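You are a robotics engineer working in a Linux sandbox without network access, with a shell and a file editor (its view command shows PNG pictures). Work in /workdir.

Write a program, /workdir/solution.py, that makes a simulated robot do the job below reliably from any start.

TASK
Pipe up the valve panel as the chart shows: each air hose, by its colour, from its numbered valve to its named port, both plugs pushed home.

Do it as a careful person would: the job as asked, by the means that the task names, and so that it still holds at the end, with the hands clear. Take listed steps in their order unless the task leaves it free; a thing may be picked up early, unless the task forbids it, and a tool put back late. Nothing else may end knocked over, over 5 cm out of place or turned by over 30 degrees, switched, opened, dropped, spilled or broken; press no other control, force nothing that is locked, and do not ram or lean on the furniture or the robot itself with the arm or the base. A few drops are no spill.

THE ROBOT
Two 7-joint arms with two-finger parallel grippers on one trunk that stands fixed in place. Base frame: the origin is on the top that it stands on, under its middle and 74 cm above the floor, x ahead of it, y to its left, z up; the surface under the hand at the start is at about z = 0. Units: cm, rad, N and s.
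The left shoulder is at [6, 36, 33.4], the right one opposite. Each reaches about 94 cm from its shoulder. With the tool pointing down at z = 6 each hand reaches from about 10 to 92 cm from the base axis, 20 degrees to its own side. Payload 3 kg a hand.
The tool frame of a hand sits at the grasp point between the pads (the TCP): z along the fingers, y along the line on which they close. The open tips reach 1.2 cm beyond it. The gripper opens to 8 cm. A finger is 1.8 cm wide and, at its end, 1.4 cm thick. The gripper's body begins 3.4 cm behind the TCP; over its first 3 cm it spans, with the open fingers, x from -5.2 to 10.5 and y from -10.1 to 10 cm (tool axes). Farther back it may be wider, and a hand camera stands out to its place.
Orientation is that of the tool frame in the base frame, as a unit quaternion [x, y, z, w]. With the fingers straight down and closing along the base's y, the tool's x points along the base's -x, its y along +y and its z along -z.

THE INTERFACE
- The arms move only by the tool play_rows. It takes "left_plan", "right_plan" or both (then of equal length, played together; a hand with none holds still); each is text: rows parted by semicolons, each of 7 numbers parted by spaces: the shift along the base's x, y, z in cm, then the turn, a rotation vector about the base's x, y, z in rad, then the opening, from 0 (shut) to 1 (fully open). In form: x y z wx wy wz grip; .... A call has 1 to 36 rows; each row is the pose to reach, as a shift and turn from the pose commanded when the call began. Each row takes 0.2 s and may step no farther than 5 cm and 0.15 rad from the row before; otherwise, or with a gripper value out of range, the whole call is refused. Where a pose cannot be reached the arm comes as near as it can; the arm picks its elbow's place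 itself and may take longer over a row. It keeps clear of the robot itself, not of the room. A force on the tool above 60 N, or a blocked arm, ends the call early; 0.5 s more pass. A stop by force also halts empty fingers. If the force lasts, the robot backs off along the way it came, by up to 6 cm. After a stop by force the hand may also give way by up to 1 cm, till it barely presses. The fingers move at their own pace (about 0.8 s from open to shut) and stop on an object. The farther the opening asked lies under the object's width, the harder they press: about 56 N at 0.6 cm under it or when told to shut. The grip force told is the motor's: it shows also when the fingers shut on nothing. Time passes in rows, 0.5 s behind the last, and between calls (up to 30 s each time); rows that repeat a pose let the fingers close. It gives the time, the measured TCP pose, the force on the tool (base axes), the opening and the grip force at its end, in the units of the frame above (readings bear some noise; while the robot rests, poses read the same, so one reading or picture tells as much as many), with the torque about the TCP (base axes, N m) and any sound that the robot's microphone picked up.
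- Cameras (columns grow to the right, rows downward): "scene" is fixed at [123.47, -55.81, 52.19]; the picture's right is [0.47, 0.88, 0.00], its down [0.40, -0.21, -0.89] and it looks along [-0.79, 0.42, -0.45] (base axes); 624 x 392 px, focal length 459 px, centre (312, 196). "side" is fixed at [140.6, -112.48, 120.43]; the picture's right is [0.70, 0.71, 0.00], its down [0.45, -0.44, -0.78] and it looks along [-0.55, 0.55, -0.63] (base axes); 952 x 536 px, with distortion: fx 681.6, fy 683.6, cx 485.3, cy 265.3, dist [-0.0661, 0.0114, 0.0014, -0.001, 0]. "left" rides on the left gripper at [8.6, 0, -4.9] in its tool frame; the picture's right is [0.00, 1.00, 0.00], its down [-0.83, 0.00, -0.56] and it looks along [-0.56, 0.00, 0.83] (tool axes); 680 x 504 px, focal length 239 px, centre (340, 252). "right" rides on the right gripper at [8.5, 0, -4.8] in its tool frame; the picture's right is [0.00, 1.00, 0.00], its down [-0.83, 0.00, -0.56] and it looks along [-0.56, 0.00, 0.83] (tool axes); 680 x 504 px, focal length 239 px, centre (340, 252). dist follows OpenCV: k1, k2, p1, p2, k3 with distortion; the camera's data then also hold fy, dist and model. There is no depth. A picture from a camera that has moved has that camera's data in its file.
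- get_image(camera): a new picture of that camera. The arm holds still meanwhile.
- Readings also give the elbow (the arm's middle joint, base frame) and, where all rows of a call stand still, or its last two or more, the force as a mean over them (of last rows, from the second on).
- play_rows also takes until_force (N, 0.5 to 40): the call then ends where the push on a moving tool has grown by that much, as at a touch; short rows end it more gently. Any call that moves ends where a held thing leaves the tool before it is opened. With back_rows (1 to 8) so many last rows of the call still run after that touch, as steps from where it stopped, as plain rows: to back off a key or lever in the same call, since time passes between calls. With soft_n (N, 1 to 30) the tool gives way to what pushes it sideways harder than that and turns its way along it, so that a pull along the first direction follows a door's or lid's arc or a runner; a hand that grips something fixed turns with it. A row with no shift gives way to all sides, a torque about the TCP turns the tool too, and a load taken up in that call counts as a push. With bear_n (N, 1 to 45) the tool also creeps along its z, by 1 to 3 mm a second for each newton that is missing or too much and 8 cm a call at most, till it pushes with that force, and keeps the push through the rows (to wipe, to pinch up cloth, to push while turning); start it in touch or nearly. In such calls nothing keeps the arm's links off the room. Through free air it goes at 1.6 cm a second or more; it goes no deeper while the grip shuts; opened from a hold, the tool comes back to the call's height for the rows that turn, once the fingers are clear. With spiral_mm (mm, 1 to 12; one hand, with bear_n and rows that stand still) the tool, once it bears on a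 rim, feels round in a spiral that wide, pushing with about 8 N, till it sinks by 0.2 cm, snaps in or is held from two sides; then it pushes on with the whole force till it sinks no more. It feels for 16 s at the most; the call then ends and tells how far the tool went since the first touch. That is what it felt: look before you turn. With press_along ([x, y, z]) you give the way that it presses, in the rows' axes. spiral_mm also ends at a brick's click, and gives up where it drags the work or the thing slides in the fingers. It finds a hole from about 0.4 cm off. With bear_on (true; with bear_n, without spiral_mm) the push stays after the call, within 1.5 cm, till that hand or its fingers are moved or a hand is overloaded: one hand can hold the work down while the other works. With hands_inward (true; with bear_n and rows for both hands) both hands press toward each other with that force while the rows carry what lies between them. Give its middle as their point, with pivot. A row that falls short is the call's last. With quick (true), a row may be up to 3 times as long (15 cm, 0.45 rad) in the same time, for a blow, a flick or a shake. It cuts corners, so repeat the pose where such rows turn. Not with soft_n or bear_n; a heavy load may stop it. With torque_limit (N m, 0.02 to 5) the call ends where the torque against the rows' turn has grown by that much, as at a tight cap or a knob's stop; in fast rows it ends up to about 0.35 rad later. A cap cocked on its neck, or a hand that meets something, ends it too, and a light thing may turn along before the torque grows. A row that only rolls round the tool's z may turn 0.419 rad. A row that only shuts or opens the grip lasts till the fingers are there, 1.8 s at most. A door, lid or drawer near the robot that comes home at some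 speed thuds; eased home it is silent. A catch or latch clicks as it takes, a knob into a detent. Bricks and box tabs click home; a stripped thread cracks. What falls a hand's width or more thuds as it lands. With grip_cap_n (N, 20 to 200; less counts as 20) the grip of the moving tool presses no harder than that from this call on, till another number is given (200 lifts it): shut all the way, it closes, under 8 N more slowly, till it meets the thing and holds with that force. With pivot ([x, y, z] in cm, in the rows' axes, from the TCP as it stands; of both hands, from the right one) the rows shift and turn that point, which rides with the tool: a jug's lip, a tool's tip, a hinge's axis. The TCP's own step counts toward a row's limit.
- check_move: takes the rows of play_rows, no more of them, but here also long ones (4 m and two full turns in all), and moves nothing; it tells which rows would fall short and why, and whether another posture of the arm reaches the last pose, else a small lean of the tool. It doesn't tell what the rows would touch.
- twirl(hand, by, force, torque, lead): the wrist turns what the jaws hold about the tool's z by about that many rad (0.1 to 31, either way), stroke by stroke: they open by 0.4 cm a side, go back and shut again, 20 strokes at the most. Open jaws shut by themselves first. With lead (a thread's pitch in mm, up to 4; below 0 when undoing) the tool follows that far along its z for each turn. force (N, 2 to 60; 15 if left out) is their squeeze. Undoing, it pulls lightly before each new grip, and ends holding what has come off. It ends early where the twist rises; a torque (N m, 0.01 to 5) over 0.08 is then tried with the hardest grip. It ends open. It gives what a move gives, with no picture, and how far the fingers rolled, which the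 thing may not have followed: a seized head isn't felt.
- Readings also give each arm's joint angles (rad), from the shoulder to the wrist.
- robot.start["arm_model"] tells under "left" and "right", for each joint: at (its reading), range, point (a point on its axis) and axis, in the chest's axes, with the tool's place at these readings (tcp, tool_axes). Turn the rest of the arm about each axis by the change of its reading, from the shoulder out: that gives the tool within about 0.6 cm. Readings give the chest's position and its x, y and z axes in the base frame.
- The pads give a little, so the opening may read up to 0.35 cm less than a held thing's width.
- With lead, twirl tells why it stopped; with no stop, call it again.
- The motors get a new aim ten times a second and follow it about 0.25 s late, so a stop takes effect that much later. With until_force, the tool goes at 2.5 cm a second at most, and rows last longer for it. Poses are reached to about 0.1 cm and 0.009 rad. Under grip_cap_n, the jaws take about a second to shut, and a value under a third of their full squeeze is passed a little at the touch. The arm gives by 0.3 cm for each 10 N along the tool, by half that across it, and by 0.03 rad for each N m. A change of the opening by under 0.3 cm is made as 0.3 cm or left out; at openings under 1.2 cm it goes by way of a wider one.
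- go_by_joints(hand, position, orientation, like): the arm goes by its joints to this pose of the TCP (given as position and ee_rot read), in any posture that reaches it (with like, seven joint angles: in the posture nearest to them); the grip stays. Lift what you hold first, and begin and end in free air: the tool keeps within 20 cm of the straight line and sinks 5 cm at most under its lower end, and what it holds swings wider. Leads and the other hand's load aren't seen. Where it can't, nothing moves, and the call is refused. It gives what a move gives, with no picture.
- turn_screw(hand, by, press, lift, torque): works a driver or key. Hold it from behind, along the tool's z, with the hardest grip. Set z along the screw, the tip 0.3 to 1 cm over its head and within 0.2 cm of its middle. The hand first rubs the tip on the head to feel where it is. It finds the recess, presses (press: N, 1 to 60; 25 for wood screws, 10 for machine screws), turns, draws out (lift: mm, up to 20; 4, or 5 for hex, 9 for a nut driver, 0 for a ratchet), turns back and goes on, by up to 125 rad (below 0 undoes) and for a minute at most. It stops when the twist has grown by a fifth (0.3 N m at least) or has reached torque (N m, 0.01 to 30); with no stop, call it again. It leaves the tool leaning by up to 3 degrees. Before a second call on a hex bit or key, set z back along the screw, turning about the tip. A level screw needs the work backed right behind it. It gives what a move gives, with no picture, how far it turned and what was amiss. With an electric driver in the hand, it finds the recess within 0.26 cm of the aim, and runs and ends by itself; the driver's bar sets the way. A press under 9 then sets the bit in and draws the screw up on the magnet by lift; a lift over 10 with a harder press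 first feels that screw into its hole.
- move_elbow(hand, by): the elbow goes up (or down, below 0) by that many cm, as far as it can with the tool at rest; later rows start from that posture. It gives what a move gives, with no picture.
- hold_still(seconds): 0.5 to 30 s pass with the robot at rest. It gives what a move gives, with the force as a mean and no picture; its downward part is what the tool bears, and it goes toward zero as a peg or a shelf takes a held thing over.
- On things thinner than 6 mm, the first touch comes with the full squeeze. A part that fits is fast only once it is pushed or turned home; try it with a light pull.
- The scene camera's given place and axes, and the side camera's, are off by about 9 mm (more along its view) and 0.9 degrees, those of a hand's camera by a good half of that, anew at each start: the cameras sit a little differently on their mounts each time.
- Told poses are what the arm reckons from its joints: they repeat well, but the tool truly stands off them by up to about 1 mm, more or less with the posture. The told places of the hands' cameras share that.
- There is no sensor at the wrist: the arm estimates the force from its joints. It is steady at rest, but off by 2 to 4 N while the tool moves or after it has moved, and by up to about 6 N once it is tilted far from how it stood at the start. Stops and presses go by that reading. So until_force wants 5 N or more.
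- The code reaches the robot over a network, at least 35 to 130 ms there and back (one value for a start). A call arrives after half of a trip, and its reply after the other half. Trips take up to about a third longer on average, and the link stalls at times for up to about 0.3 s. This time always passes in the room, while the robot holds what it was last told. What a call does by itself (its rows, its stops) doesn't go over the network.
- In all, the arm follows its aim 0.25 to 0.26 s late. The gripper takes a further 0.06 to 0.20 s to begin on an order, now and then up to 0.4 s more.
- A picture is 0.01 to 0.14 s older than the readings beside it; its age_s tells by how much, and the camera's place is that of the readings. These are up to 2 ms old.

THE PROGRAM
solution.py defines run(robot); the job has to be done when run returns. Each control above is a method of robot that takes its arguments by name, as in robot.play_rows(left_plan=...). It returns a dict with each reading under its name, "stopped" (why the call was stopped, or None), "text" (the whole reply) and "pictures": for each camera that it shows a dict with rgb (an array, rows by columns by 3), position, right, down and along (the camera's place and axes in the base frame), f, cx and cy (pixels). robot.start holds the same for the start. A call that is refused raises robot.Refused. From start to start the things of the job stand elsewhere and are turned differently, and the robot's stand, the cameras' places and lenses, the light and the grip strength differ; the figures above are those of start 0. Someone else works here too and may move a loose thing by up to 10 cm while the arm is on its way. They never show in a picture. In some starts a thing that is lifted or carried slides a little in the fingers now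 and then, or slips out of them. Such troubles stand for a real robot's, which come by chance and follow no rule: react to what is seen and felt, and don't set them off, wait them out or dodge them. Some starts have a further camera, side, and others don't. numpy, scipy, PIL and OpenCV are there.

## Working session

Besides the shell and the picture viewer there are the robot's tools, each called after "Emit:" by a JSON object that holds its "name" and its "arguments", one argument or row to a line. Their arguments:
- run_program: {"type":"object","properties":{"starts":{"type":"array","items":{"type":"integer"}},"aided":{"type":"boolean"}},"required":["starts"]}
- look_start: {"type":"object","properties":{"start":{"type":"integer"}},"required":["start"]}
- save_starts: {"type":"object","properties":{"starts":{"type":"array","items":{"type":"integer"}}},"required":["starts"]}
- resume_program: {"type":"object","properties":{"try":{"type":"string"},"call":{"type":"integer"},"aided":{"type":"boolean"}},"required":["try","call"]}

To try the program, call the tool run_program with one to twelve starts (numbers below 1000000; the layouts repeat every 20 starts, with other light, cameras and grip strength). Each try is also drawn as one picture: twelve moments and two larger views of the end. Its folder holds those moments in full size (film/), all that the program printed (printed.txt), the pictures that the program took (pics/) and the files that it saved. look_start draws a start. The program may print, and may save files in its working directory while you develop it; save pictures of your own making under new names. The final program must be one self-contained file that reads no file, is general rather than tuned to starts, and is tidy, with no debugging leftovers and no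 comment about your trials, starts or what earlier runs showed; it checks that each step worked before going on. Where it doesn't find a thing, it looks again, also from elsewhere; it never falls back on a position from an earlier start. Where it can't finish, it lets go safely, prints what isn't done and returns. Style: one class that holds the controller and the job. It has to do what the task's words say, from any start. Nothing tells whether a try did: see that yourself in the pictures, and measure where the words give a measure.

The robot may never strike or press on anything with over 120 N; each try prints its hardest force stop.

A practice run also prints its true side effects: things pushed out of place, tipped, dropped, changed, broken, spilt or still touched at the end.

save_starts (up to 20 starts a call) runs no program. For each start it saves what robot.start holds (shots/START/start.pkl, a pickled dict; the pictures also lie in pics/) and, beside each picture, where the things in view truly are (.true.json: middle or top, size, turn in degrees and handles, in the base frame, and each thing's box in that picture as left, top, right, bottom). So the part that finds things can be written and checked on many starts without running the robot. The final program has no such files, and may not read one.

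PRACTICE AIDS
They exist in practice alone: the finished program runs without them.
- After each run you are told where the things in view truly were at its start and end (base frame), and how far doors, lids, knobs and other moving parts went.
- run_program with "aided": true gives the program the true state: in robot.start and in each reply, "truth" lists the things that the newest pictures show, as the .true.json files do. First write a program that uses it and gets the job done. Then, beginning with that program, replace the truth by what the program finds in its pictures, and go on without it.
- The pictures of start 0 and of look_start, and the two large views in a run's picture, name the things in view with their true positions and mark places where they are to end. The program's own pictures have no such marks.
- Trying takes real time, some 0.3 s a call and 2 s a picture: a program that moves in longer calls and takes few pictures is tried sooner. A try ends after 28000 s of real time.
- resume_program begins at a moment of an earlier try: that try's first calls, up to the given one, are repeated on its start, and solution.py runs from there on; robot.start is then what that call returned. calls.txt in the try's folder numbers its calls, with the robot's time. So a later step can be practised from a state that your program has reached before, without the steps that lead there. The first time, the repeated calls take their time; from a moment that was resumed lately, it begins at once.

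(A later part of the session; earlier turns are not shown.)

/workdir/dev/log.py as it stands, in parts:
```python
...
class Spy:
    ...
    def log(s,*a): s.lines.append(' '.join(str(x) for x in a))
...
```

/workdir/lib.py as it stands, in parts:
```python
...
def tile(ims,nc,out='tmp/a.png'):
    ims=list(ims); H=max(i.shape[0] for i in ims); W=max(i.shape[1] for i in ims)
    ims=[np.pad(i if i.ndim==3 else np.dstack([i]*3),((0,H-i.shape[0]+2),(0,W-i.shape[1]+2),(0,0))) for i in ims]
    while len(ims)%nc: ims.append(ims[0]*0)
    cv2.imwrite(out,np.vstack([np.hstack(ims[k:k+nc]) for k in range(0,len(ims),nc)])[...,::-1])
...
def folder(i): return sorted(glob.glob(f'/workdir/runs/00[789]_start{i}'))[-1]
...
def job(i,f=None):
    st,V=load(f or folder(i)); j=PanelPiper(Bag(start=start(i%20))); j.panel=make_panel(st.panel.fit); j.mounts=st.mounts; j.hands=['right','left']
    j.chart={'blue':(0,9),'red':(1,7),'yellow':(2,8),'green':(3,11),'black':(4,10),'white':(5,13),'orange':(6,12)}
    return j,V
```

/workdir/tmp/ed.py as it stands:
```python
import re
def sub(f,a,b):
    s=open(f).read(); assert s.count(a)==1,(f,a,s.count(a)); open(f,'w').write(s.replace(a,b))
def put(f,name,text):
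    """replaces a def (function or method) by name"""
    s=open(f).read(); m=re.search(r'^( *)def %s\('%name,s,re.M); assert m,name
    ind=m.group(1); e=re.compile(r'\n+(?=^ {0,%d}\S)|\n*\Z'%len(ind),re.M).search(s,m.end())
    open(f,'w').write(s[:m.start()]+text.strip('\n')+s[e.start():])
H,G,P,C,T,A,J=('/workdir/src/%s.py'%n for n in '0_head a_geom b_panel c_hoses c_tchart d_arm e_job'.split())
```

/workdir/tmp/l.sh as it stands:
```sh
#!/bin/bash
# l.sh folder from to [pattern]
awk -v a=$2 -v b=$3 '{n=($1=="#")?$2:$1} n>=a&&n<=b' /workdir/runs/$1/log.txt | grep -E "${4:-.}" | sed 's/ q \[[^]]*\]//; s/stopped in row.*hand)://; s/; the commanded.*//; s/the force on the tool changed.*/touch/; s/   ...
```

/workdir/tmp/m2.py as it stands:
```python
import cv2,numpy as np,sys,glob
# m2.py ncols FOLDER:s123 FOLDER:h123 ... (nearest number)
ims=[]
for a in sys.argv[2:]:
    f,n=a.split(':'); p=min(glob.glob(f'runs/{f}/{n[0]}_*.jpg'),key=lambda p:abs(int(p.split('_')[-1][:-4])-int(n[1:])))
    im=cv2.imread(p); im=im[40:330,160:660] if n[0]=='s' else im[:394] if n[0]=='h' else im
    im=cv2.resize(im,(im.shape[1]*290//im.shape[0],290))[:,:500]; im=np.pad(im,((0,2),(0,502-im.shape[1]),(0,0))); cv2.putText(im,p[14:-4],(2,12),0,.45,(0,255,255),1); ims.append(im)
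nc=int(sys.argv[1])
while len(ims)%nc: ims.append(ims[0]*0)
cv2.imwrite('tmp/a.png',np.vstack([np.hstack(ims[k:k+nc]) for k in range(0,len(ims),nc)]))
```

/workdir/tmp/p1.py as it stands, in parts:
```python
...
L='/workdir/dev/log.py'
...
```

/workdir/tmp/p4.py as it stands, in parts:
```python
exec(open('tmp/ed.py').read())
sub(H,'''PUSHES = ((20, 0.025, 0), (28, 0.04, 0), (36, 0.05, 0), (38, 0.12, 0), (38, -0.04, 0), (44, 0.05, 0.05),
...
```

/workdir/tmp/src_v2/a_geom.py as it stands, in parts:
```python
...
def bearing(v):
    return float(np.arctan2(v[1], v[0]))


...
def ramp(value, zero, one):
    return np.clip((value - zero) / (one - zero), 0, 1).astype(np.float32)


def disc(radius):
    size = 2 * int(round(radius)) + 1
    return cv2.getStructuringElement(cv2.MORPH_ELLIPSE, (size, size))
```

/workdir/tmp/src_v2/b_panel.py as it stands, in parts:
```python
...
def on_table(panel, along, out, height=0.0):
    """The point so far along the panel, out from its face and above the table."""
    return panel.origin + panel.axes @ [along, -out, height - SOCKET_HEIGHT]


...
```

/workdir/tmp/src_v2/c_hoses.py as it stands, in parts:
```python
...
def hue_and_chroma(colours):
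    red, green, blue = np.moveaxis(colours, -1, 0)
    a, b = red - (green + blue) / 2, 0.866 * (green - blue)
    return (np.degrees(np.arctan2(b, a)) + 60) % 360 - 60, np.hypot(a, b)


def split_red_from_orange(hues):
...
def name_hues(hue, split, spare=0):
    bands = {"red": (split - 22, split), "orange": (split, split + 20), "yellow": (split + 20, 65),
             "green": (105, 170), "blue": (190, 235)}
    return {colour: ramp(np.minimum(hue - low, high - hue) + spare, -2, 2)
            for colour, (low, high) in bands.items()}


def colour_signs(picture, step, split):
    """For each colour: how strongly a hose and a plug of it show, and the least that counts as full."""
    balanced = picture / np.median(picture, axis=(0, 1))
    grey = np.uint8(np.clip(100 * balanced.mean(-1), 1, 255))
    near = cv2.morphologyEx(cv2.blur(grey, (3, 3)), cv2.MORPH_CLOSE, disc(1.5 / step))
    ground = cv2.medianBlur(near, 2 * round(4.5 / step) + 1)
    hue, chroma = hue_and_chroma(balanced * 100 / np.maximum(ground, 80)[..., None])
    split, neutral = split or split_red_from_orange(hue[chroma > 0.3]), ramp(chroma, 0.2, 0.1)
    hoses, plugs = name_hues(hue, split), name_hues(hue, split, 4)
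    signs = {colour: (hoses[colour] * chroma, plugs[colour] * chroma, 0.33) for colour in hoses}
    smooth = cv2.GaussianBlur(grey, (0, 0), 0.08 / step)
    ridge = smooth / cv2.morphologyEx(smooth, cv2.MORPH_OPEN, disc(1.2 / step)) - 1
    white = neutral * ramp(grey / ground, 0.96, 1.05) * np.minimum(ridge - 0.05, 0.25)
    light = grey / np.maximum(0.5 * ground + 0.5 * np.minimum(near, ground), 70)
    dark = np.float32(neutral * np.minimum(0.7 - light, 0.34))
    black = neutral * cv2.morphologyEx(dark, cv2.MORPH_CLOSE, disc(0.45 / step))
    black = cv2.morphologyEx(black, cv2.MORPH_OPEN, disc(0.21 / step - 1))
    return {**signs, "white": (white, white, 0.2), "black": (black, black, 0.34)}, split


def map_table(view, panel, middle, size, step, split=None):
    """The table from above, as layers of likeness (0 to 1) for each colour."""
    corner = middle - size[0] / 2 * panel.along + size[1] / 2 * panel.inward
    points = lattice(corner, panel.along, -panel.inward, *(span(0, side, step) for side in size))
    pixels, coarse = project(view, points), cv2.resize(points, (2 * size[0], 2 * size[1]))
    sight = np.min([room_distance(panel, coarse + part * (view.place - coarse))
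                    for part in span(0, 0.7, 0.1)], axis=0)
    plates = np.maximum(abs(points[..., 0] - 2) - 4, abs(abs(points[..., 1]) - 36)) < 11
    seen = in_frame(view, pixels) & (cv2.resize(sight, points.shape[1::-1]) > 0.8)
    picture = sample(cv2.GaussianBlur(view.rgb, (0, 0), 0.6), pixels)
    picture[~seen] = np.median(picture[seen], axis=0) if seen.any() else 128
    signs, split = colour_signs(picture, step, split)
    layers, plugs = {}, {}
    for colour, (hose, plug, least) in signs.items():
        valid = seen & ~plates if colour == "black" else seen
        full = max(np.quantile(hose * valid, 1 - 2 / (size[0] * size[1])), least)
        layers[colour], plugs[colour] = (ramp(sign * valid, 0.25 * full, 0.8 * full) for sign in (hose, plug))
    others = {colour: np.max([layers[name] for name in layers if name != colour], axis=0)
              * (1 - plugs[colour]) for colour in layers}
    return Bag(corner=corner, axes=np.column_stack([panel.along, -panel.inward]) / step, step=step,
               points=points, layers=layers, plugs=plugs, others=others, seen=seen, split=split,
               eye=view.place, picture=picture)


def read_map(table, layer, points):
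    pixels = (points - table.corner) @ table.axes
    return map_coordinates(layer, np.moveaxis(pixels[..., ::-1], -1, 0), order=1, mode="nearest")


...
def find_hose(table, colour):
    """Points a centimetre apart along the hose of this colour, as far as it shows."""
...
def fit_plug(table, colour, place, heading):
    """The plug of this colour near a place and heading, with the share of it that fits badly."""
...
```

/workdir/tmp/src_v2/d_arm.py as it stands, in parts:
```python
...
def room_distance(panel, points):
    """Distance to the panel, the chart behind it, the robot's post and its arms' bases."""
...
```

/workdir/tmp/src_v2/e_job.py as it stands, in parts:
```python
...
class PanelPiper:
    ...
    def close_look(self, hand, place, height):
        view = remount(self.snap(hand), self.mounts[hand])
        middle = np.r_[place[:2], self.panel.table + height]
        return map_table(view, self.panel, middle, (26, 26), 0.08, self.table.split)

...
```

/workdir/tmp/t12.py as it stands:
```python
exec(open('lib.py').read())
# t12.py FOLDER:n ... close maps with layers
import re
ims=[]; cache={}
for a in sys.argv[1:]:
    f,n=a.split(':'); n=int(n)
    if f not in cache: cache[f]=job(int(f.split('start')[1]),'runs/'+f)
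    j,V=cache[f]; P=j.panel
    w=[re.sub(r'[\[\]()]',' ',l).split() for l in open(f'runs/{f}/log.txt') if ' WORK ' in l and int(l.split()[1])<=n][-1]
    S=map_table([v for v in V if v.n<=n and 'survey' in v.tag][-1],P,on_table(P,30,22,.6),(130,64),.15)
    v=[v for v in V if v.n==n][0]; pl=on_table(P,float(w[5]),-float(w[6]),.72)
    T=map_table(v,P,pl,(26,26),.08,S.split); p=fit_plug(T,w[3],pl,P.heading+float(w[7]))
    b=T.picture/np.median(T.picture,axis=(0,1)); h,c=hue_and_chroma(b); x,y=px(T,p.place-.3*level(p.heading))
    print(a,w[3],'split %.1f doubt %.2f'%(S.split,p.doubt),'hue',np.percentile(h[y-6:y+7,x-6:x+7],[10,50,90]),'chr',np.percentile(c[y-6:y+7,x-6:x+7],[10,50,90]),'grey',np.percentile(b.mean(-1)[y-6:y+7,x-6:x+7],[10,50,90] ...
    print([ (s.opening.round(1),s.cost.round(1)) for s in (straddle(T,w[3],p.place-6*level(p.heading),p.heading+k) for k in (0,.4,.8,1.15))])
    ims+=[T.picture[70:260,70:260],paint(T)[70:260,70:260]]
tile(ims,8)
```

```bash
cd /workdir && tmp/l.sh 014_start11 412 432; echo; tmp/l.sh 014_start19 576 590; echo;  tmp/l.sh 014_start17 1043 1052; python3 tmp/m2.py 3 014_start17:s616 014_start17:s655 014_start17:s749 014_start11:s410 014_start11:c414 014_start11:s433
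```

```text
412 800.5 go_b r [35.58, -9.02, 9.65] F [-1.4, 0.9, 1.6] w 7.99 dq 0.00 
413 pic 64 right close_look/shift
# 413 close [-0.01 -0.05 0. ]
# 413 stand 2.30 0.76
414 802.2 play r [31.55, -6.52, 2.64] F [-0.7, 0.2, 0.6] w 2.34 
415 806.2 play r [31.64, -6.45, 0.61] F [-1.3, 0.4, 1.4] w 2.34 {'until_force': 7} touch
416 807.0 play r [31.65, -6.47, 0.68] F [-1.3, -0.1, 0.3] w 2.34 
417 808.8 play r [31.65, -6.47, 0.68] F [-1.3, -0.4, 0.0] w 0.41 
# 417 touch 0.05 0.41
418 814.1 play r [25.73, -10.25, 6.7] F [0.3, 3.7, -0.5] w 0.41 {'until_force': 18} 
# 418 carried True 0.41 inhand (4.00 -0.05 -1.30) tilt 81
419 815.3 play r [25.8, -10.26, 2.63] F [-0.6, 0.4, 1.2] w 0.41 
420 819.2 play r [25.94, -10.18, 0.64] F [-0.2, 2.2, 3.0] w 0.41 {'until_force': 7} touch
421 820.0 play r [25.73, -10.24, 0.75] F [1.3, 4.3, 1.5] w 0.41 
422 821.8 play r [25.68, -10.3, 0.75] F [-0.6, 3.2, 0.9] w 3.49 
423 822.9 play r [26.68, -10.48, 4.82] F [-2.7, 2.0, 0.8] w 3.5 
424 824.7 play r [26.67, -10.11, 4.81] F [-1.3, 12.9, -0.1] w 7.84 
425 826.3 play r [29.34, -10.38, 12.58] F [-4.9, 33.2, -19.3] w 7.62 
426 827.6 go_b r [33.04, -11.79, 13.75] F [-0.6, 25.8, -14.8] w 7.53 dq 0.92 stopped (right hand): the force on the tool passed its limit at 74 N (the
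427 828.9 go_b r [36.75, -13.64, 15.81] F [-7.2, 27.8, -18.8] w 7.29 dq 0.66 stopped (right hand): the force on the tool passed its limit at 74 N (the
428 830.0 go_b r [38.61, -15.04, 17.75] F [-1.4, -0.6, 2.3] w 7.01 dq 0.51 stopped (right hand): the force on the tool passed its limit at 96 N (the r
429 832.3 go_b r [44.44, -48.46, 46.06] F [0.6, -0.4, 0.8] w 7.32 dq 0.04 
430 834.1 go_b r [24.2, -71.8, 57.06] F [0.2, -0.6, 0.8] w 7.32 dq 0.04 
431 836.7 go_b l [55.59, 23.95, 57.13] F [0.3, 0.6, 0.9] w 7.97 dq 0.07 
432 838.8 go_b l [48.89, -14.39, 33.42] F [0.4, -2.2, 0.6] w 7.97 dq 0.04 

576 1215.3 go_b r [75.24, -30.23, 10.4] F [0.2, -0.9, 1.2] w 8.0 dq 0.01 
577 pic 81 right close_look/locate
# 577 close 0.04 True err (0.13 -0.14 0.06) tilt 90
578 1216.6 play r [75.93, -36.22, 10.44] F [-1.0, 1.6, -0.1] w 2.26 
579 pic 82 right close_look/locate
580 1217.9 play r [75.22, -30.32, 10.36] F [-1.1, -1.2, 1.0] w 2.26 
# 580 stereo 0.07 0.00 0.00 err (0.13 -0.14 0.06) tilt 90
581 1219.3 play r [75.22, -30.22, 3.44] F [-1.1, 0.5, 1.8] w 2.26 
582 1222.2 play r [75.12, -30.17, 2.04] F [1.8, 1.4, 2.5] w 2.26 {'until_force': 7} the force on the tool passed its limit at 60 N (the readings are f
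583 1223.0 play r [75.2, -30.23, 2.07] F [-0.6, 1.1, 1.7] w 2.26 
584 1224.7 play r [75.37, -30.23, 2.7] F [-0.3, 0.6, 12.7] w 0.0 
# 584 touch 0.76 0.00 inhand (0.95 0.13 -2.20) tilt 90
585 1226.7 play r [75.35, -30.24, 2.71] F [-1.3, 0.7, 0.4] w 2.3 
586 1227.9 play r [74.55, -30.28, 6.4] F [1.7, -1.1, -1.1] w 2.3 
587 1230.2 play r [74.56, -30.27, 6.39] F [1.8, -1.1, -1.0] w 8.0 
588 1231.6 play r [73.07, -30.56, 13.84] F [-0.2, 1.3, -0.6] w 8.0 
589 1233.5 go_b r [56.74, -14.65, 28.65] F [0.6, -0.7, 0.1] w 8.0 dq 0.03 
590 1234.7 go_b r [49.53, -13.4, 34.24] F [1.6, -0.1, 0.2] w 8.0 dq 0.03 

1043 2107.1 go_b r [43.83, -28.31, 14.5] F [-0.7, 2.1, -0.3] w 7.98 dq 0.03 
1044 2109.3 go_b r [40.86, -42.5, 10.45] F [2.4, 2.2, 0.7] w 7.98 dq 0.19 
1045 2110.9 go_b r [37.08, -44.4, 10.4] F [2.0, 2.1, 0.0] w 7.98 dq 0.01 
1046 pic 128 right close_look/shift
# 1046 close [0. 0. 0.]
# 1046 stand 1.60 0.60
1047 2112.4 play r [38.14, -46.51, 3.29] F [1.6, 2.5, 1.1] w 1.59 
1048 2116.3 play r [38.2, -46.54, 1.23] F [2.2, 0.0, -0.1] w 1.59 {'until_force': 7} the force on the tool passed its limit at 60 N (the readings are 
1049 2117.1 play r [38.22, -46.56, 1.37] F [1.7, 0.3, 0.5] w 1.59 
1050 2118.8 play r [38.21, -46.56, 1.36] F [0.0, -0.1, -0.7] w 0.45 
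# 1050 touch -0.03 0.45
1051 2123.0 play r [34.28, -46.97, 7.34] F [3.8, 2.7, -0.9] w 0.45 {'until_force': 18} 
# 1051 carried True 0.45
1052 2124.0 play r [34.21, -47.03, 3.31] F [-0.2, 1.4, 0.9] w 0.45 
```

View /workdir/tmp/a.png

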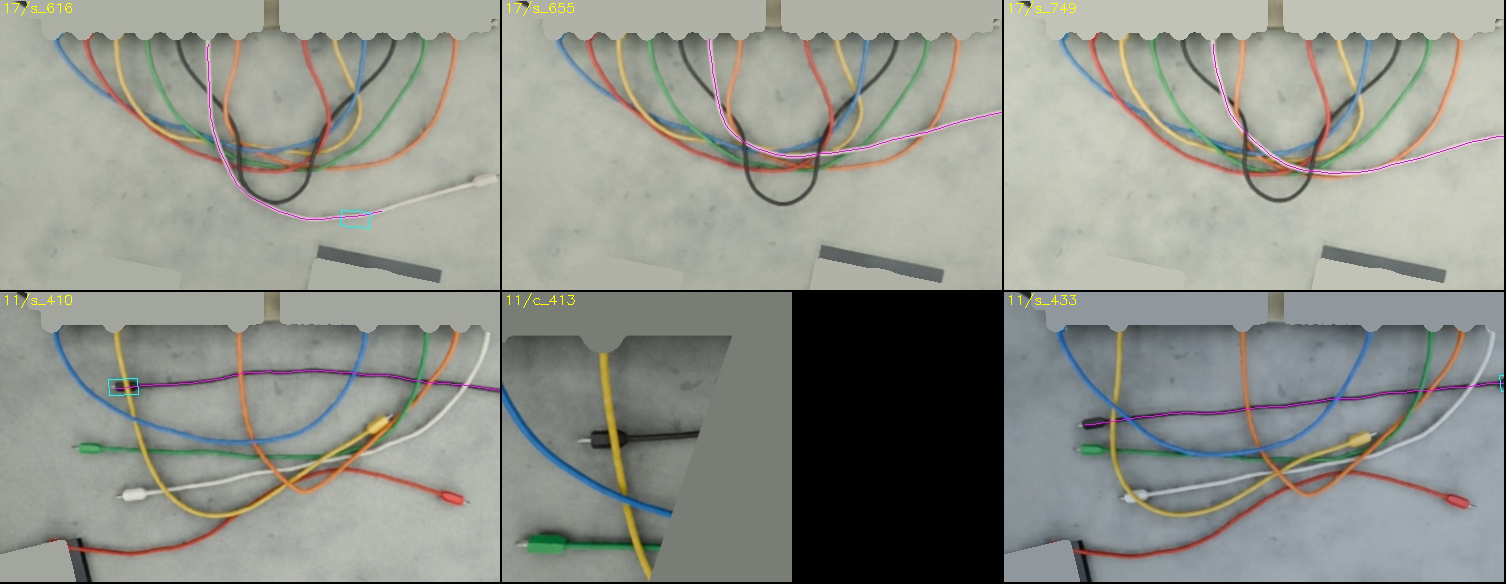

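```bash
cd /workdir && export OMP_NUM_THREADS=1 && cat > tmp/t15.py <<'E'
exec(open('lib.py').read())
# t15.py FOLDER n...: survey picture and white layers about the ends
f=sys.argv[1]; j,V=job(int(f.split('start')[1]),'runs/'+f); P=j.panel; ims=[]
for n in map(int,sys.argv[2:]):
    v=[v for v in V if v.n<=n and 'survey' in v.tag][-1]
    T=map_table(v,P,on_table(P,30,22,.6),(130,64),.15)
    sl=np.s_[80:300,480:800]; g=T.picture.mean(-1)[sl]; m=np.median(g)
    ims+=[T.picture[sl],np.uint8(np.clip((g/m-1)*500+128,0,255)),np.uint8(T.plugs['white'][sl]*255)]
    print(n,v.camera,m)
tile(ims,6 if len(ims)>9 else 3)
E
python3 tmp/t15.py 014_start17 616 655 705; grep -c "WORK white" runs/014*/log.txt; for i in runs/014*; do echo $i $(grep "WORK white" $i/log.txt | sed 's/\[[^]]*\]//' | awk '{printf "%s/%s ",$7,$8}' | cut -c1-90); done
```

```text
616 right 175.33333333333334
655 right 179.0
705 right 194.0
runs/014_start1/log.txt:3
runs/014_start10/log.txt:7
runs/014_start11/log.txt:2
runs/014_start12/log.txt:5
runs/014_start14/log.txt:11
runs/014_start15/log.txt:2
runs/014_start17/log.txt:27
runs/014_start18/log.txt:3
runs/014_start19/log.txt:4
runs/014_start4/log.txt:2
runs/014_start6/log.txt:3
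runs/014_start8/log.txt:2
runs/014_start1 0.08/67 0.08/64 0.05/64
runs/014_start10 0.05/67 0.04/66 0.04/66 0.04/65 0.07/65 0.04/65 0.04/65
runs/014_start11 0.05/66 0.05/66
runs/014_start12 0.06/68 0.06/68 0.08/65 0.06/64 0.04/65
runs/014_start14 0.05/67 0.17/64 0.15/65 0.05/64 0.06/64 0.50/62 0.04/64 0.04/64 0.06/64 0.08/64 0.04/64
runs/014_start15 0.12/68 0.11/65
runs/014_start17 0.04/66 0.11/66 0.70/46 0.70/64 0.55/65 0.53/64 0.59/64 0.71/38 0.69/64 0.57/64 0.50/64 0.
runs/014_start18 0.06/70 0.04/64 0.05/64
runs/014_start19 0.05/67 0.05/67 0.07/67 0.05/64
runs/014_start4 0.04/68 0.05/64
runs/014_start6 0.05/67 0.04/66 0.04/65
runs/014_start8 0.05/68 0.04/66
```

View /workdir/tmp/a.png

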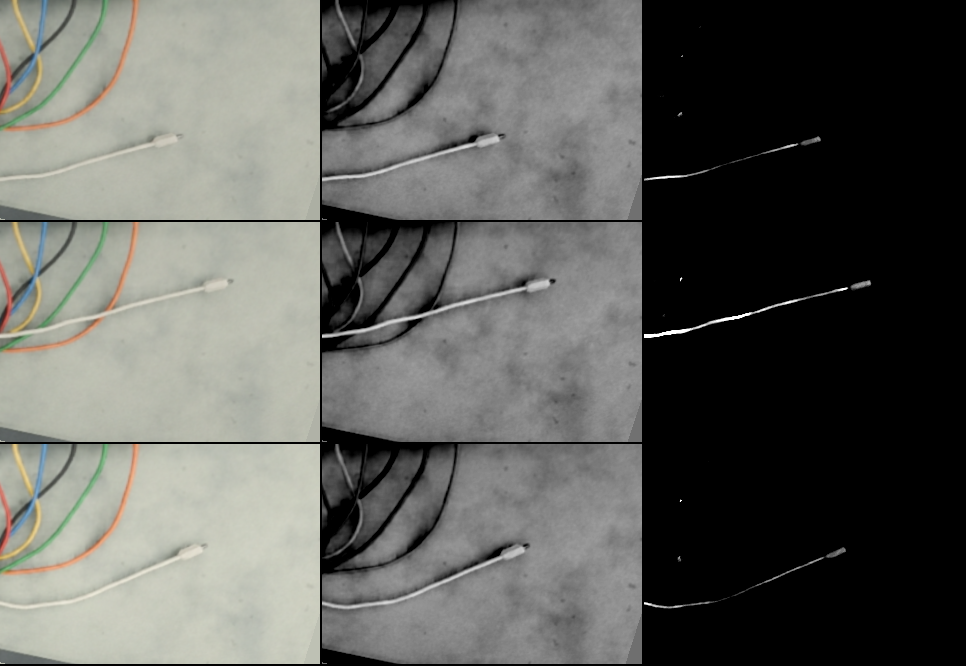

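```bash
cd /workdir && export OMP_NUM_THREADS=1 && cat > tmp/t16.py <<'E'
exec(open('lib.py').read())
np.set_printoptions(precision=2)
for f in sorted(glob.glob('runs/014_*'))+[f'runs/013_start{i}' for i in (0,2,3,5,7,13)]+[folder(9),folder(16)]:
    j,V=job(int(f.split('start')[1]),f); P=j.panel
    v=[v for v in V if 'survey' in v.tag or v.tag.startswith('run')][0]
    T=map_table(v,P,on_table(P,30,22,.6),(130,64),.15); step=.15; picture=T.picture
    balanced = picture / np.median(picture, axis=(0, 1))
    grey = np.uint8(np.clip(100 * balanced.mean(-1), 1, 255))
    near = cv2.morphologyEx(cv2.blur(grey, (3, 3)), cv2.MORPH_CLOSE, disc(1.5 / step))
    ground = cv2.medianBlur(near, 2 * round(4.5 / step) + 1)
    hue, chroma = hue_and_chroma(balanced * 100 / np.maximum(ground, 80)[..., None]); neutral=ramp(chroma, 0.2, 0.1)
    smooth = cv2.GaussianBlur(grey, (0, 0), 0.08 / step)
    ridge = smooth / cv2.morphologyEx(smooth, cv2.MORPH_OPEN, disc(1.2 / step)) - 1
    gl=smooth/ground-1; l=find_hose(T,'white'); D=lambda x:cv2.dilate(np.float32(x),disc(1))
    c=np.quantile(neutral*np.minimum(ridge,gl)*T.seen,1-10/(130*64))
    lb=find_hose(T,'black'); light = grey / np.maximum(0.5 * ground + 0.5 * np.minimum(near, ground), 70)
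    print(f[-11:],int(np.median(picture)),len(l),'c %.2f'%c,'glow',np.percentile(read_map(T,D(gl),l),[5,20,50]),'ridge',np.percentile(read_map(T,D(ridge),l),[5,20,50]),'chr',np.percentile(read_map(T,chroma,l),[50,90]),'blk',len(lb),np.percentile(read_map(T,light,lb),[50,90]))
E
python3 tmp/t16.py
```

```text
/014_start1 132 68 c 0.37 glow [-0.01  0.31  0.37] ridge [0.11 0.42 0.53] chr [0.03 0.08] blk 67 [0.39 0.44]
014_start10 133 67 c 0.36 glow [0.28 0.32 0.37] ridge [0.42 0.48 0.57] chr [0.03 0.04] blk 66 [0.39 0.46]
014_start11 151 66 c 0.24 glow [0.18 0.19 0.23] ridge [0.28 0.33 0.38] chr [0.03 0.04] blk 66 [0.37 0.41]
014_start12 149 68 c 0.39 glow [0.27 0.34 0.39] ridge [0.43 0.48 0.6 ] chr [0.05 0.07] blk 67 [0.38 0.5 ]
014_start14 153 67 c 0.27 glow [0.2  0.23 0.27] ridge [0.34 0.37 0.42] chr [0.01 0.03] blk 67 [0.37 0.44]
014_start15 132 67 c 0.42 glow [0.27 0.34 0.43] ridge [0.41 0.5  0.62] chr [0.03 0.05] blk 66 [0.43 0.47]
014_start17 202 66 c 0.14 glow [0.08 0.11 0.15] ridge [0.16 0.18 0.23] chr [0.03 0.04] blk 66 [0.42 0.46]
014_start18 162 68 c 0.23 glow [0.15 0.18 0.21] ridge [0.25 0.3  0.34] chr [0.04 0.04] blk 66 [0.38 0.48]
014_start19 139 68 c 0.31 glow [0.24 0.27 0.31] ridge [0.35 0.38 0.45] chr [0.02 0.03] blk 66 [0.43 0.48]
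/014_start4 134 68 c 0.29 glow [0.13 0.24 0.28] ridge [0.31 0.41 0.45] chr [0.02 0.02] blk 66 [0.4  0.89]
/014_start6 163 67 c 0.30 glow [0.25 0.28 0.32] ridge [0.38 0.44 0.58] chr [0.02 0.03] blk 66 [0.35 0.4 ]
/014_start8 131 67 c 0.31 glow [0.21 0.26 0.3 ] ridge [0.38 0.44 0.55] chr [0.04 0.05] blk 66 [0.4  0.92]
/013_start0 110 68 c 0.55 glow [0.45 0.48 0.56] ridge [0.64 0.83 0.96] chr [0.03 0.04] blk 66 [0.33 0.43]
/013_start2 150 67 c 0.41 glow [0.37 0.41 0.43] ridge [0.46 0.53 0.61] chr [0.03 0.04] blk 67 [0.42 0.54]
/013_start3 146 67 c 0.44 glow [0.4  0.43 0.46] ridge [0.46 0.51 0.58] chr [0.05 0.05] blk 66 [0.38 0.61]
/013_start5 170 32 c 0.13 glow [0.06 0.1  0.14] ridge [0.17 0.19 0.25] chr [0.01 0.03] blk 67 [0.44 0.49]
/013_start7 183 66 c 0.19 glow [0.13 0.17 0.2 ] ridge [0.2  0.23 0.28] chr [0.01 0.02] blk 67 [0.45 0.5 ]
013_start13 126 68 c 0.35 glow [0.23 0.27 0.31] ridge [0.37 0.41 0.47] chr [0.01 0.03] blk 66 [0.41 0.49]
/008_start9 138 68 c 0.49 glow [0.4  0.43 0.47] ridge [0.54 0.59 0.63] chr [0.04 0.04] blk 66 [0.46 0.51]
009_start16 121 67 c 0.16 glow [0.08 0.11 0.16] ridge [0.19 0.23 0.27] chr [0.02 0.03] blk 67 [0.36 0.4 ]
```

```bash
cd /workdir && export OMP_NUM_THREADS=1 && cat > tmp/t17.py <<'E'
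exec(open('lib.py').read())
import re
# white tracing over all surveys, and close looks
for f in sys.argv[1:]:
    j,V=job(int(f.split('start')[1]),'runs/'+f); P=j.panel; L=[];C=[]
    W=[re.sub(r'[\[\]()]',' ',l).split() for l in open(f'runs/{f}/log.txt') if ' WORK ' in l]
    for v in V:
        if 'survey' in v.tag:
            T=map_table(v,P,on_table(P,30,22,.6),(130,64),.15); l=find_hose(T,'white')
            d=[fit_plug(T,'white',w[0],bearing(w[0]-w[3])).doubt for w in (l,l[::-1]) if room_distance(P,w[0])>4] if len(l)>4 else [9]
            L.append((len(l),max(d,default=0)))
        elif 'locate' in v.tag:
            w=[w for w in W if int(w[1])<=v.n][-1]
            if w[3]=='white':
                pl=on_table(P,float(w[5]),-float(w[6]),.72); S=map_table(v,P,pl,(26,26),.08,vars(T).get('palette') or T.split); C.append('%.2f'%fit_plug(S,'white',pl,P.heading+float(w[7])).doubt)
    print(f,len(L),'bad',' '.join('%d:%d/%.1f'%(k,*x) for k,x in enumerate(L) if abs(x[0]-65)>5 or x[1]>.3)[:150],'med %.2f'%np.median([x[1] for x in L if x[1]]),'close',*C,flush=True)
E
F="014_start17 014_start14 014_start1 013_start5 013_start7 013_start0 014_start18"
python3 tmp/t17.py $F > tmp/o1.txt & sleep 3
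python3 - <<'E'
exec(open('tmp/ed.py').read())
put(C,'colour_signs','''
def colour_signs(picture, step, palette):
    """For each colour: how strongly a hose and a plug of it show, and the least that counts as full."""
    balanced = picture / np.median(picture, axis=(0, 1))
    grey = np.uint8(np.clip(100 * balanced.mean(-1), 1, 255))
    near = cv2.morphologyEx(cv2.blur(grey, (3, 3)), cv2.MORPH_CLOSE, disc(1.5 / step))
    ground = cv2.medianBlur(near, 2 * round(4.5 / step) + 1)
    hue, chroma = hue_and_chroma(balanced * 100 / np.maximum(ground, 80)[..., None])
    neutral, smooth = ramp(chroma, 0.2, 0.1), cv2.GaussianBlur(grey, (0, 0), 0.08 / step)
    glow = smooth / ground - 1
    ridge = smooth / cv2.morphologyEx(smooth, cv2.MORPH_OPEN, disc(1.2 / step)) - 1
    if palette is None:
        contrast = np.quantile(neutral * np.minimum(glow, ridge), 1 - 10 / step ** 2 / grey.size)
        palette = Bag(split=split_red_from_orange(hue[chroma > 0.3]), white=np.clip(contrast, 0.05, 0.33))
    hoses, plugs = name_hues(hue, palette.split), name_hues(hue, palette.split, 4)
    signs = {colour: (hoses[colour] * chroma, plugs[colour] * chroma, 0.33) for colour in hoses}
    white = (neutral * ramp(glow, 0.2 * palette.white - 0.04, 0.55 * palette.white - 0.01)
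             * ramp(ridge / palette.white, 0.2, 0.8))
    light = grey / np.maximum(0.5 * ground + 0.5 * np.minimum(near, ground), 70)
    dark = np.float32(neutral * np.minimum(0.7 - light, 0.34))
    black = neutral * cv2.morphologyEx(dark, cv2.MORPH_CLOSE, disc(0.45 / step))
    black = cv2.morphologyEx(black, cv2.MORPH_OPEN, disc(0.21 / step - 1))
    return {**signs, "white": (white, white, 1), "black": (black, black, 0.34)}, palette
''')
sub(C,"step, split=None):","step, palette=None):")
sub(C,"signs, split = colour_signs(picture, step, split)","signs, palette = colour_signs(picture, step, palette)")
sub(C,"seen=seen, split=split,","seen=seen, palette=palette,")
sub(J,"self.table.split","self.table.palette")
s=open('tmp/t12.py').read().replace(".08,S.split)",".08,S.palette)").replace("(S.split,","(S.palette.split,"); open('tmp/t12.py','w').write(s)
E
python3 tmp/t17.py $F > tmp/o2.txt; wait; cat tmp/o1.txt; echo; cat tmp/o2.txt
```

```text
014_start17 50 bad 0:66/0.4 1:67/0.5 2:67/0.4 3:67/0.4 4:66/0.4 5:66/0.4 6:67/0.4 7:67/0.5 8:67/0.4 9:66/0.5 10:66/0.4 11:66/0.4 12:66/0.7 13:65/0.6 14:65/0.6 15:42/0.7  med 0.65 close 0.04 0.16
014_start14 38 bad  med 0.08 close 0.07 0.07 0.08 0.03 0.05 0.04 0.04 0.03 0.07 0.11
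014_start1 43 bad 21:51/0.3 med 0.04 close 0.08 0.12 0.04 0.04
013_start5 35 bad 0:32/0.8 1:30/0.8 2:66/0.3 5:28/0.6 7:67/0.3 10:66/0.3 11:19/0.6 12:22/0.6 13:67/0.3 15:67/0.3 20:65/0.3 24:66/0.3 25:52/0.6 26:54/0.6 27:54/0.6 28:53 med 0.31 close 0.04 0.03 0.09 0.12
013_start7 29 bad 13:65/0.3 14:65/0.4 15:65/0.4 17:65/0.3 18:65/0.4 21:65/0.4 22:66/0.3 24:65/0.4 med 0.26 close 0.04 0.03 0.02 0.10 0.16 0.09
013_start0 24 bad  med 0.07 close 0.08 0.12 0.05 0.05
014_start18 20 bad  med 0.05 close 0.05 0.05 0.04 0.04

014_start17 50 bad 18:65/0.3 19:66/0.3 20:65/0.3 21:65/0.3 23:65/0.4 24:65/0.3 25:65/0.3 26:65/0.3 30:65/0.3 31:66/0.4 34:65/0.3 35:66/0.4 37:65/0.3 38:66/0.4 39:65/0.4  med 0.28 close 0.03 0.04
014_start14 38 bad 31:63/0.5 med 0.13 close 0.05 0.05 0.09 0.04 0.04 0.08 0.10 0.03 0.12 0.08
014_start1 43 bad 21:71/0.0 28:55/0.4 med 0.05 close 0.05 0.09 0.02 0.03
013_start5 35 bad  med 0.11 close 0.03 0.03 0.12 0.12
013_start7 29 bad  med 0.14 close 0.03 0.03 0.04 0.11 0.13 0.08
013_start0 24 bad  med 0.04 close 0.06 0.11 0.04 0.03
014_start18 20 bad  med 0.05 close 0.04 0.04 0.03 0.03
```

```bash
cd /workdir && cat > tmp/f.sh <<'E'
#!/bin/bash
# only the rounds that went wrong
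python3 /workdir/tmp/s.py "$@" | grep -vE "OK( INSPECT True 14)*$" | grep -vE " S:.* o[0-9.]+/[0-9]+( h0.[0-9])? w(0.[345]|1.[345])$" | sed 's/the held thing left the tool; the commanded /left/; s/the force on the tool passed its limit//' | cut -c1-${W:-170}
E
chmod +x tmp/f.sh; tmp/f.sh 014_start{10,6,12,14,1,8,4,18,15}
```

```text
== 014_start10
162 t318 bla4 (15,12,0.5) r.32 h1.0 w1.2
253 t508 ora6 (7,11,1.2) d0.34 r.32 D0.26 w1.4 LOST/STOP@265 w1.48
457 t1011 yel8 (42,21,-2.2) L59 r.32 D0.17 h0.2 w1.4 f-0.3 x@475 f-0.3 x@480 f-0.1 x@485 T124
496 t1105 whi5 (10,29,1.7) S:r b5 k1.1 l-0.3 c7 (-5,-13,0.0) o3.1/39 h1.1 w0.0
549 t1214 yel8 (43,12,-1.2) L60 r.32 z0.28 p0.01 T85 h0.6 w1.2
597 t1315 whi5 (8,17,1.4) r.32 h0.9 w1.2
614 t1346 whi5 (8,17,1.4) blk r.32 S:r b12 k0 l0.0 c7 (2,3,0.0) o1.8/7 w0.4 LOST/STOP@624 w0.48
635 t1390 yel8 (43,18,-1.2) L52 r.32 h1.4 w2.2
788 t1729 yel8 (43,17,-1.2) L60 blk r.32 S:r b5 k0 l0.0 c20 (6,8,0.5) o2.0/17 h0.5 w0.4 LOST/STOP@798 w0.48
808 t1764 yel8 (43,17,-0.8) L60 blk r.32 S:r b15 k0 l0.0 c9 (0,7,-0.5) o1.4/5 h1.1 w0.4
== 014_start6
68 t114 bla4 (3,5,1.5)
212 t428 bla10 (45,17,-1.6) l.32 h0.9 w0.0
262 t531 ora6 (2,14,1.7) l.32 cannot follow 2/18:clear-0.1 cannot follow 2/18:clear-0.1
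315 t632 bla4 (-7,6,1.5) S:r b12 k1.1 l-0.3 c12 (16,10,1.0) closeNone
368 t759 bla10 (57,12,-1.7) r.50R cannot follow gap2
400 t822 bla10 (53,11,-1.6) l.32 h0.8 w0.0
434 t891 yel8 (64,13,-1.5) r.32 h1.2 w2.2
516 t1087 gre11 (65,15,-1.4) r.38 h1.3 w2.2
620 t1302 bla10 (46,10,-1.6) d0.20 L71 r.70 cannot follow gap2
633 t1324 bla10 (46,10,-1.5) blk r.70 S:r b15 k-0.4 l0.3 c9 (0,14,-1.5) o1.6/10 h0.4 w0.4 LOST/STOP@643 w0.45
== 014_start12
159 t302 ora6 (-1,13,1.7) r.32 h1.1 w2.2
259 t495 bla10 (47,13,-2.8) r.32 z0.65 p-0.00 h0.8 w1.4 f0.1 x@274 f0.1 x@279 f-0.1 x@284
295 t576 whi13 (60,20,-1.4) S:l b9 k-0.4 l0.6 c11 (6,-8,0.5) o2.2/1 w0.4 LOST/STOP@310 w0.43
467 t932 yel8 (63,8,-1.4) S:l b5 k-0.8 l-0.0 c8 (-25,4,1.0) o4.7/13 cannot follow 0/18:clear0.1
527 t1062 gre11 (67,15,-1.5) l.50RRRRR
650 t1310 gre11 (65,15,-1.6) blk l.38 S:l b9 k0 l0.3 c6 (1,-4,0.0) o1.6/1 hinf w1.5
687 t1389 gre11 (66,15,-1.6) blk l.38 S:l b5 k0 l-0.3 c7 (-0,-4,-0.5)RRR
706 t1421 yel8 (41,21,-2.7) L60 l.38 z0.32 p0.06 cannot follow 17/22:clear-0.1 z0.53 p0.47 w1.4 T62 f0.8 BEHIND x@744
751 t1513 yel8 (48,8,-0.9) L60 l.32 h1.0 w2.3
== 014_start14
76 t123 bla10 (54,3,-1.5) d0.17
96 t162 bla10 (54,3,-1.5)
119 t205 bla10 (54,3,-1.5) S:r b57 k1.1 l0.6 c41 (3,25,-1.5) o6.5/7 w0.0
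183 t336 bla10 (45,3,-1.4) S:r b7 k0.8 l0.6 c13 (22,11,-0.5) o3.6/1 w0.2
224 t427 ora6 (13,10,0.4) d0.27 r.32 D0.32
365 t740 yel8 (64,11,-1.4) r.32 cannot follow 16/17:ik cannot follow 16/17:ik
382 t763 yel8 (64,11,-1.4) blk r.32 S:r b5 k0 l0.0 c4 (-2,3,1.0) o1.6/1 w0.3 LOST/STOP@393 w0.39
472 t952 yel8 (62,13,-1.6) r.32 cannot follow 17/18:ik cannot follow 17/18:ik
616 t1248 whi13 (72,20,-1.5) d0.17 r.32 h1.3 w2.2
650 t1307 whi13 (69,19,-2.0) r.32 h1.1 w2.3
708 t1410 whi13 (72,13,-1.6) r.32 h1.3 w2.2
749 t1484 whi13 (72,13,-1.6) blk r.32 S:r b7 k0 l0.0 c3 (-6,3,0.0) o1.6/1 cannot follow 11/12:clear0.1
== 014_start1
70 t114 ora6 (9,7,1.6) S:r b5 k-1.1 l-0.0 c12 (5,5,-1.0) o7.5/2 cannot follow 2/12:clear0.1
349 t701 ora6 (11,14,1.3) r.32 h1.4 w2.3
558 t1127 red7 (20,3,0.3) d0.24 L32 r.38 D0.51
564 t1135 red7 (20,3,0.3) d0.24 L31 blk r.38 S:r b5 k0 l-0.0 c6 (-10,10,0.0) o1.2/59 w0.0
577 t1156 gre11 (30,-1,0.1) d0.43 L50 S:l b7 k0 l0.3 c4 (1,19,0.0) o1.6/1 w0.0
596 t1189 red7 (22,2,0.4) d0.29 L37 S:r b9 k0 l-0.0 c6 (-16,10,1.0) o1.8/31 w0.0
613 t1219 gre11 (30,-0,0.0) d0.39 L49 l.50 D0.49
622 t1236 red7 (22,2,0.4) d0.29 L37 S:l b5 k0 l-0.3 c11 (-1,7,0.0) o2.0/10 h0.5 w0.0
693 t1383 red7 (18,2,0.6) d0.26 L39 S:r b12 k0 l0.0 c9 (-13,6,1.5) closeNone
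703 t1401 red7 (16,3,0.7) d0.27 L40 S:r b9 k0.4 l0.3 c9 (-16,10,0.0) o2.6/2 cannot follow gap1
709 t1411 red7 (16,3,0.7) d0.27 L40 S:r b9 k0.4 l0.3 c13 (-17,9,0.0) o2.8/1 w0.0
723 t1433 red7 (16,2,0.7) d0.28 L40 S:r b12 k-0.4 l0.0 c16 (-4,2,1.5) closeNone
770 t1528 red7 (16,3,0.7) d0.27 L40 S:r b9 k0 l-0.0 c19 (-9,11,0.5) o2.1/1 w0.0
783 t1550 red7 (16,2,0.8) d0.26 L40 S:r b12 k0 l0.0 c21 (-10,9,1.5) closeNone
814 t1615 red7 (4,10,0.1) r.32 z2.46 p0.38 T115 cannot follow gap8
== 014_start8
57 t80 blu9 (55,2,-1.7)
78 t119 blu9 (54,2,-1.8)
96 t154 blu9 (54,2,-1.8)
169 t295 ora6 (-1,14,1.5) r.32 h1.5 w2.2
469 t934 gre3 (8,16,1.4) r.32 h1.1 w2.2
553 t1110 ora6 (21,19,1.3) d0.24 r.32 D0.32
== 014_start4
130 t234 blu0 (18,8,0.2) r.22 cannot follow gap8 h0.2 w1.5 T95 f0.6 BEHIND x@180 T81
309 t622 bla10 (37,9,-0.7) r.32 h0.8 w1.4 T82 f2.0 BEHIND x@331
397 t818 blu0 (31,1,-1.4) S:r b19 k0 l-0.0 c6 (4,19,0.0) o1.8/1 h0.1 w0.0
411 t846 blu0 (31,2,-1.4) S:l b15 k0.4 l0.6 c8 (8,17,0.5) o2.3/1 h0.1 w0.0
430 t882 blu0 (31,2,-1.2) S:r b7 k1.1 l0.6 c9 (-4,25,-1.0) o5.2/3 hinf w5.1
440 t902 blu0 (31,2,-1.2) S:r b19 k0 l-0.0 c12 (3,6,-1.5) o1.5/17 h0.1 w0.0
503 t1040 blu0 (31,2,-1.2) S:r b7 k1.1 l0.6 c15 (21,14,0.5) o5.3/10 hinf w5.2
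== 014_start18
== 014_start15
```

```bash
cd /workdir && python3 tmp/s.py 014_start1 | sed -n '22,44p' | cut -c1-130; python3 - <<'E'
import cv2,numpy as np,glob
ims=[]
for f,n in [(1,534),(1,558),(1,693),(1,814),(4,397),(4,503)]:
    p=min(glob.glob(f'runs/014_start{f}/s_*.jpg'),key=lambda p:abs(int(p.split('_')[-1][:-4])-n)); im=cv2.imread(p)[:380,80:800]; cv2.putText(im,p[9:],(2,12),0,.45,(0,255,255),1); ims.append(im)
cv2.imwrite('tmp/a.png',np.vstack([np.hstack(ims[k:k+2]) for k in (0,2,4)]))
E
```

```text
511 t1029 gre11 (62,19,-1.1) S:l b19 k0 l0.3 c13 (2,-14,0.5) o1.9/12 w0.5
529 t1064 yel2 (-10,6,1.4) r.22 w1.4 f0.7 P35/-0.05/0 OK
558 t1127 red7 (20,3,0.3) d0.24 L32 r.38 D0.51
564 t1135 red7 (20,3,0.3) d0.24 L31 blk r.38 S:r b5 k0 l-0.0 c6 (-10,10,0.0) o1.2/59 w0.0
577 t1156 gre11 (30,-1,0.1) d0.43 L50 S:l b7 k0 l0.3 c4 (1,19,0.0) o1.6/1 w0.0
596 t1189 red7 (22,2,0.4) d0.29 L37 S:r b9 k0 l-0.0 c6 (-16,10,1.0) o1.8/31 w0.0
613 t1219 gre11 (30,-0,0.0) d0.39 L49 l.50 D0.49
622 t1236 red7 (22,2,0.4) d0.29 L37 S:l b5 k0 l-0.3 c11 (-1,7,0.0) o2.0/10 h0.5 w0.0
636 t1259 gre11 (30,0,-0.0) d0.41 L50 blk l.50 S:l b9 k-0.4 l0.3 c6 (6,13,1.5) o2.2/1 w0.4
654 t1298 gre11 (31,3,0.6) S:l b9 k0.4 l0.3 c6 (-2,7,1.5) o2.2/1 w0.4
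670 t1327 gre11 (27,12,1.4) l.32 w1.4 f0.8 P35/0.03/0 OK
693 t1383 red7 (18,2,0.6) d0.26 L39 S:r b12 k0 l0.0 c9 (-13,6,1.5) closeNone
703 t1401 red7 (16,3,0.7) d0.27 L40 S:r b9 k0.4 l0.3 c9 (-16,10,0.0) o2.6/2 cannot follow gap1
709 t1411 red7 (16,3,0.7) d0.27 L40 S:r b9 k0.4 l0.3 c13 (-17,9,0.0) o2.8/1 w0.0
723 t1433 red7 (16,2,0.7) d0.28 L40 S:r b12 k-0.4 l0.0 c16 (-4,2,1.5) closeNone
729 t1444 blu0 (15,25,1.2) S:r b0 k0 l0.0 c4 (2,-7,0.0) o2.4/1 w1.4
747 t1478 blu0 (17,18,1.1) r.32 w1.4 f0.8 P20/0.02/0 OK
770 t1528 red7 (16,3,0.7) d0.27 L40 S:r b9 k0 l-0.0 c19 (-9,11,0.5) o2.1/1 w0.0
783 t1550 red7 (16,2,0.8) d0.26 L40 S:r b12 k0 l0.0 c21 (-10,9,1.5) closeNone
789 t1561 ora12 (76,12,-1.4) r.32 w1.4 f1.0 P28/0.03/0 OK
814 t1615 red7 (4,10,0.1) r.32 z2.46 p0.38 T115 cannot follow gap8
823 t1626 red7 (4,10,0.1) blk r.32 S:r b5 k0 l0.0 c5 (3,6,0.0) o2.2/1 w0.4
841 t1660 red7 (5,17,0.2) r.32 w1.4 f0.9 P35/0.03/0 OK INSPECT True 14 INSPECT True 14
```

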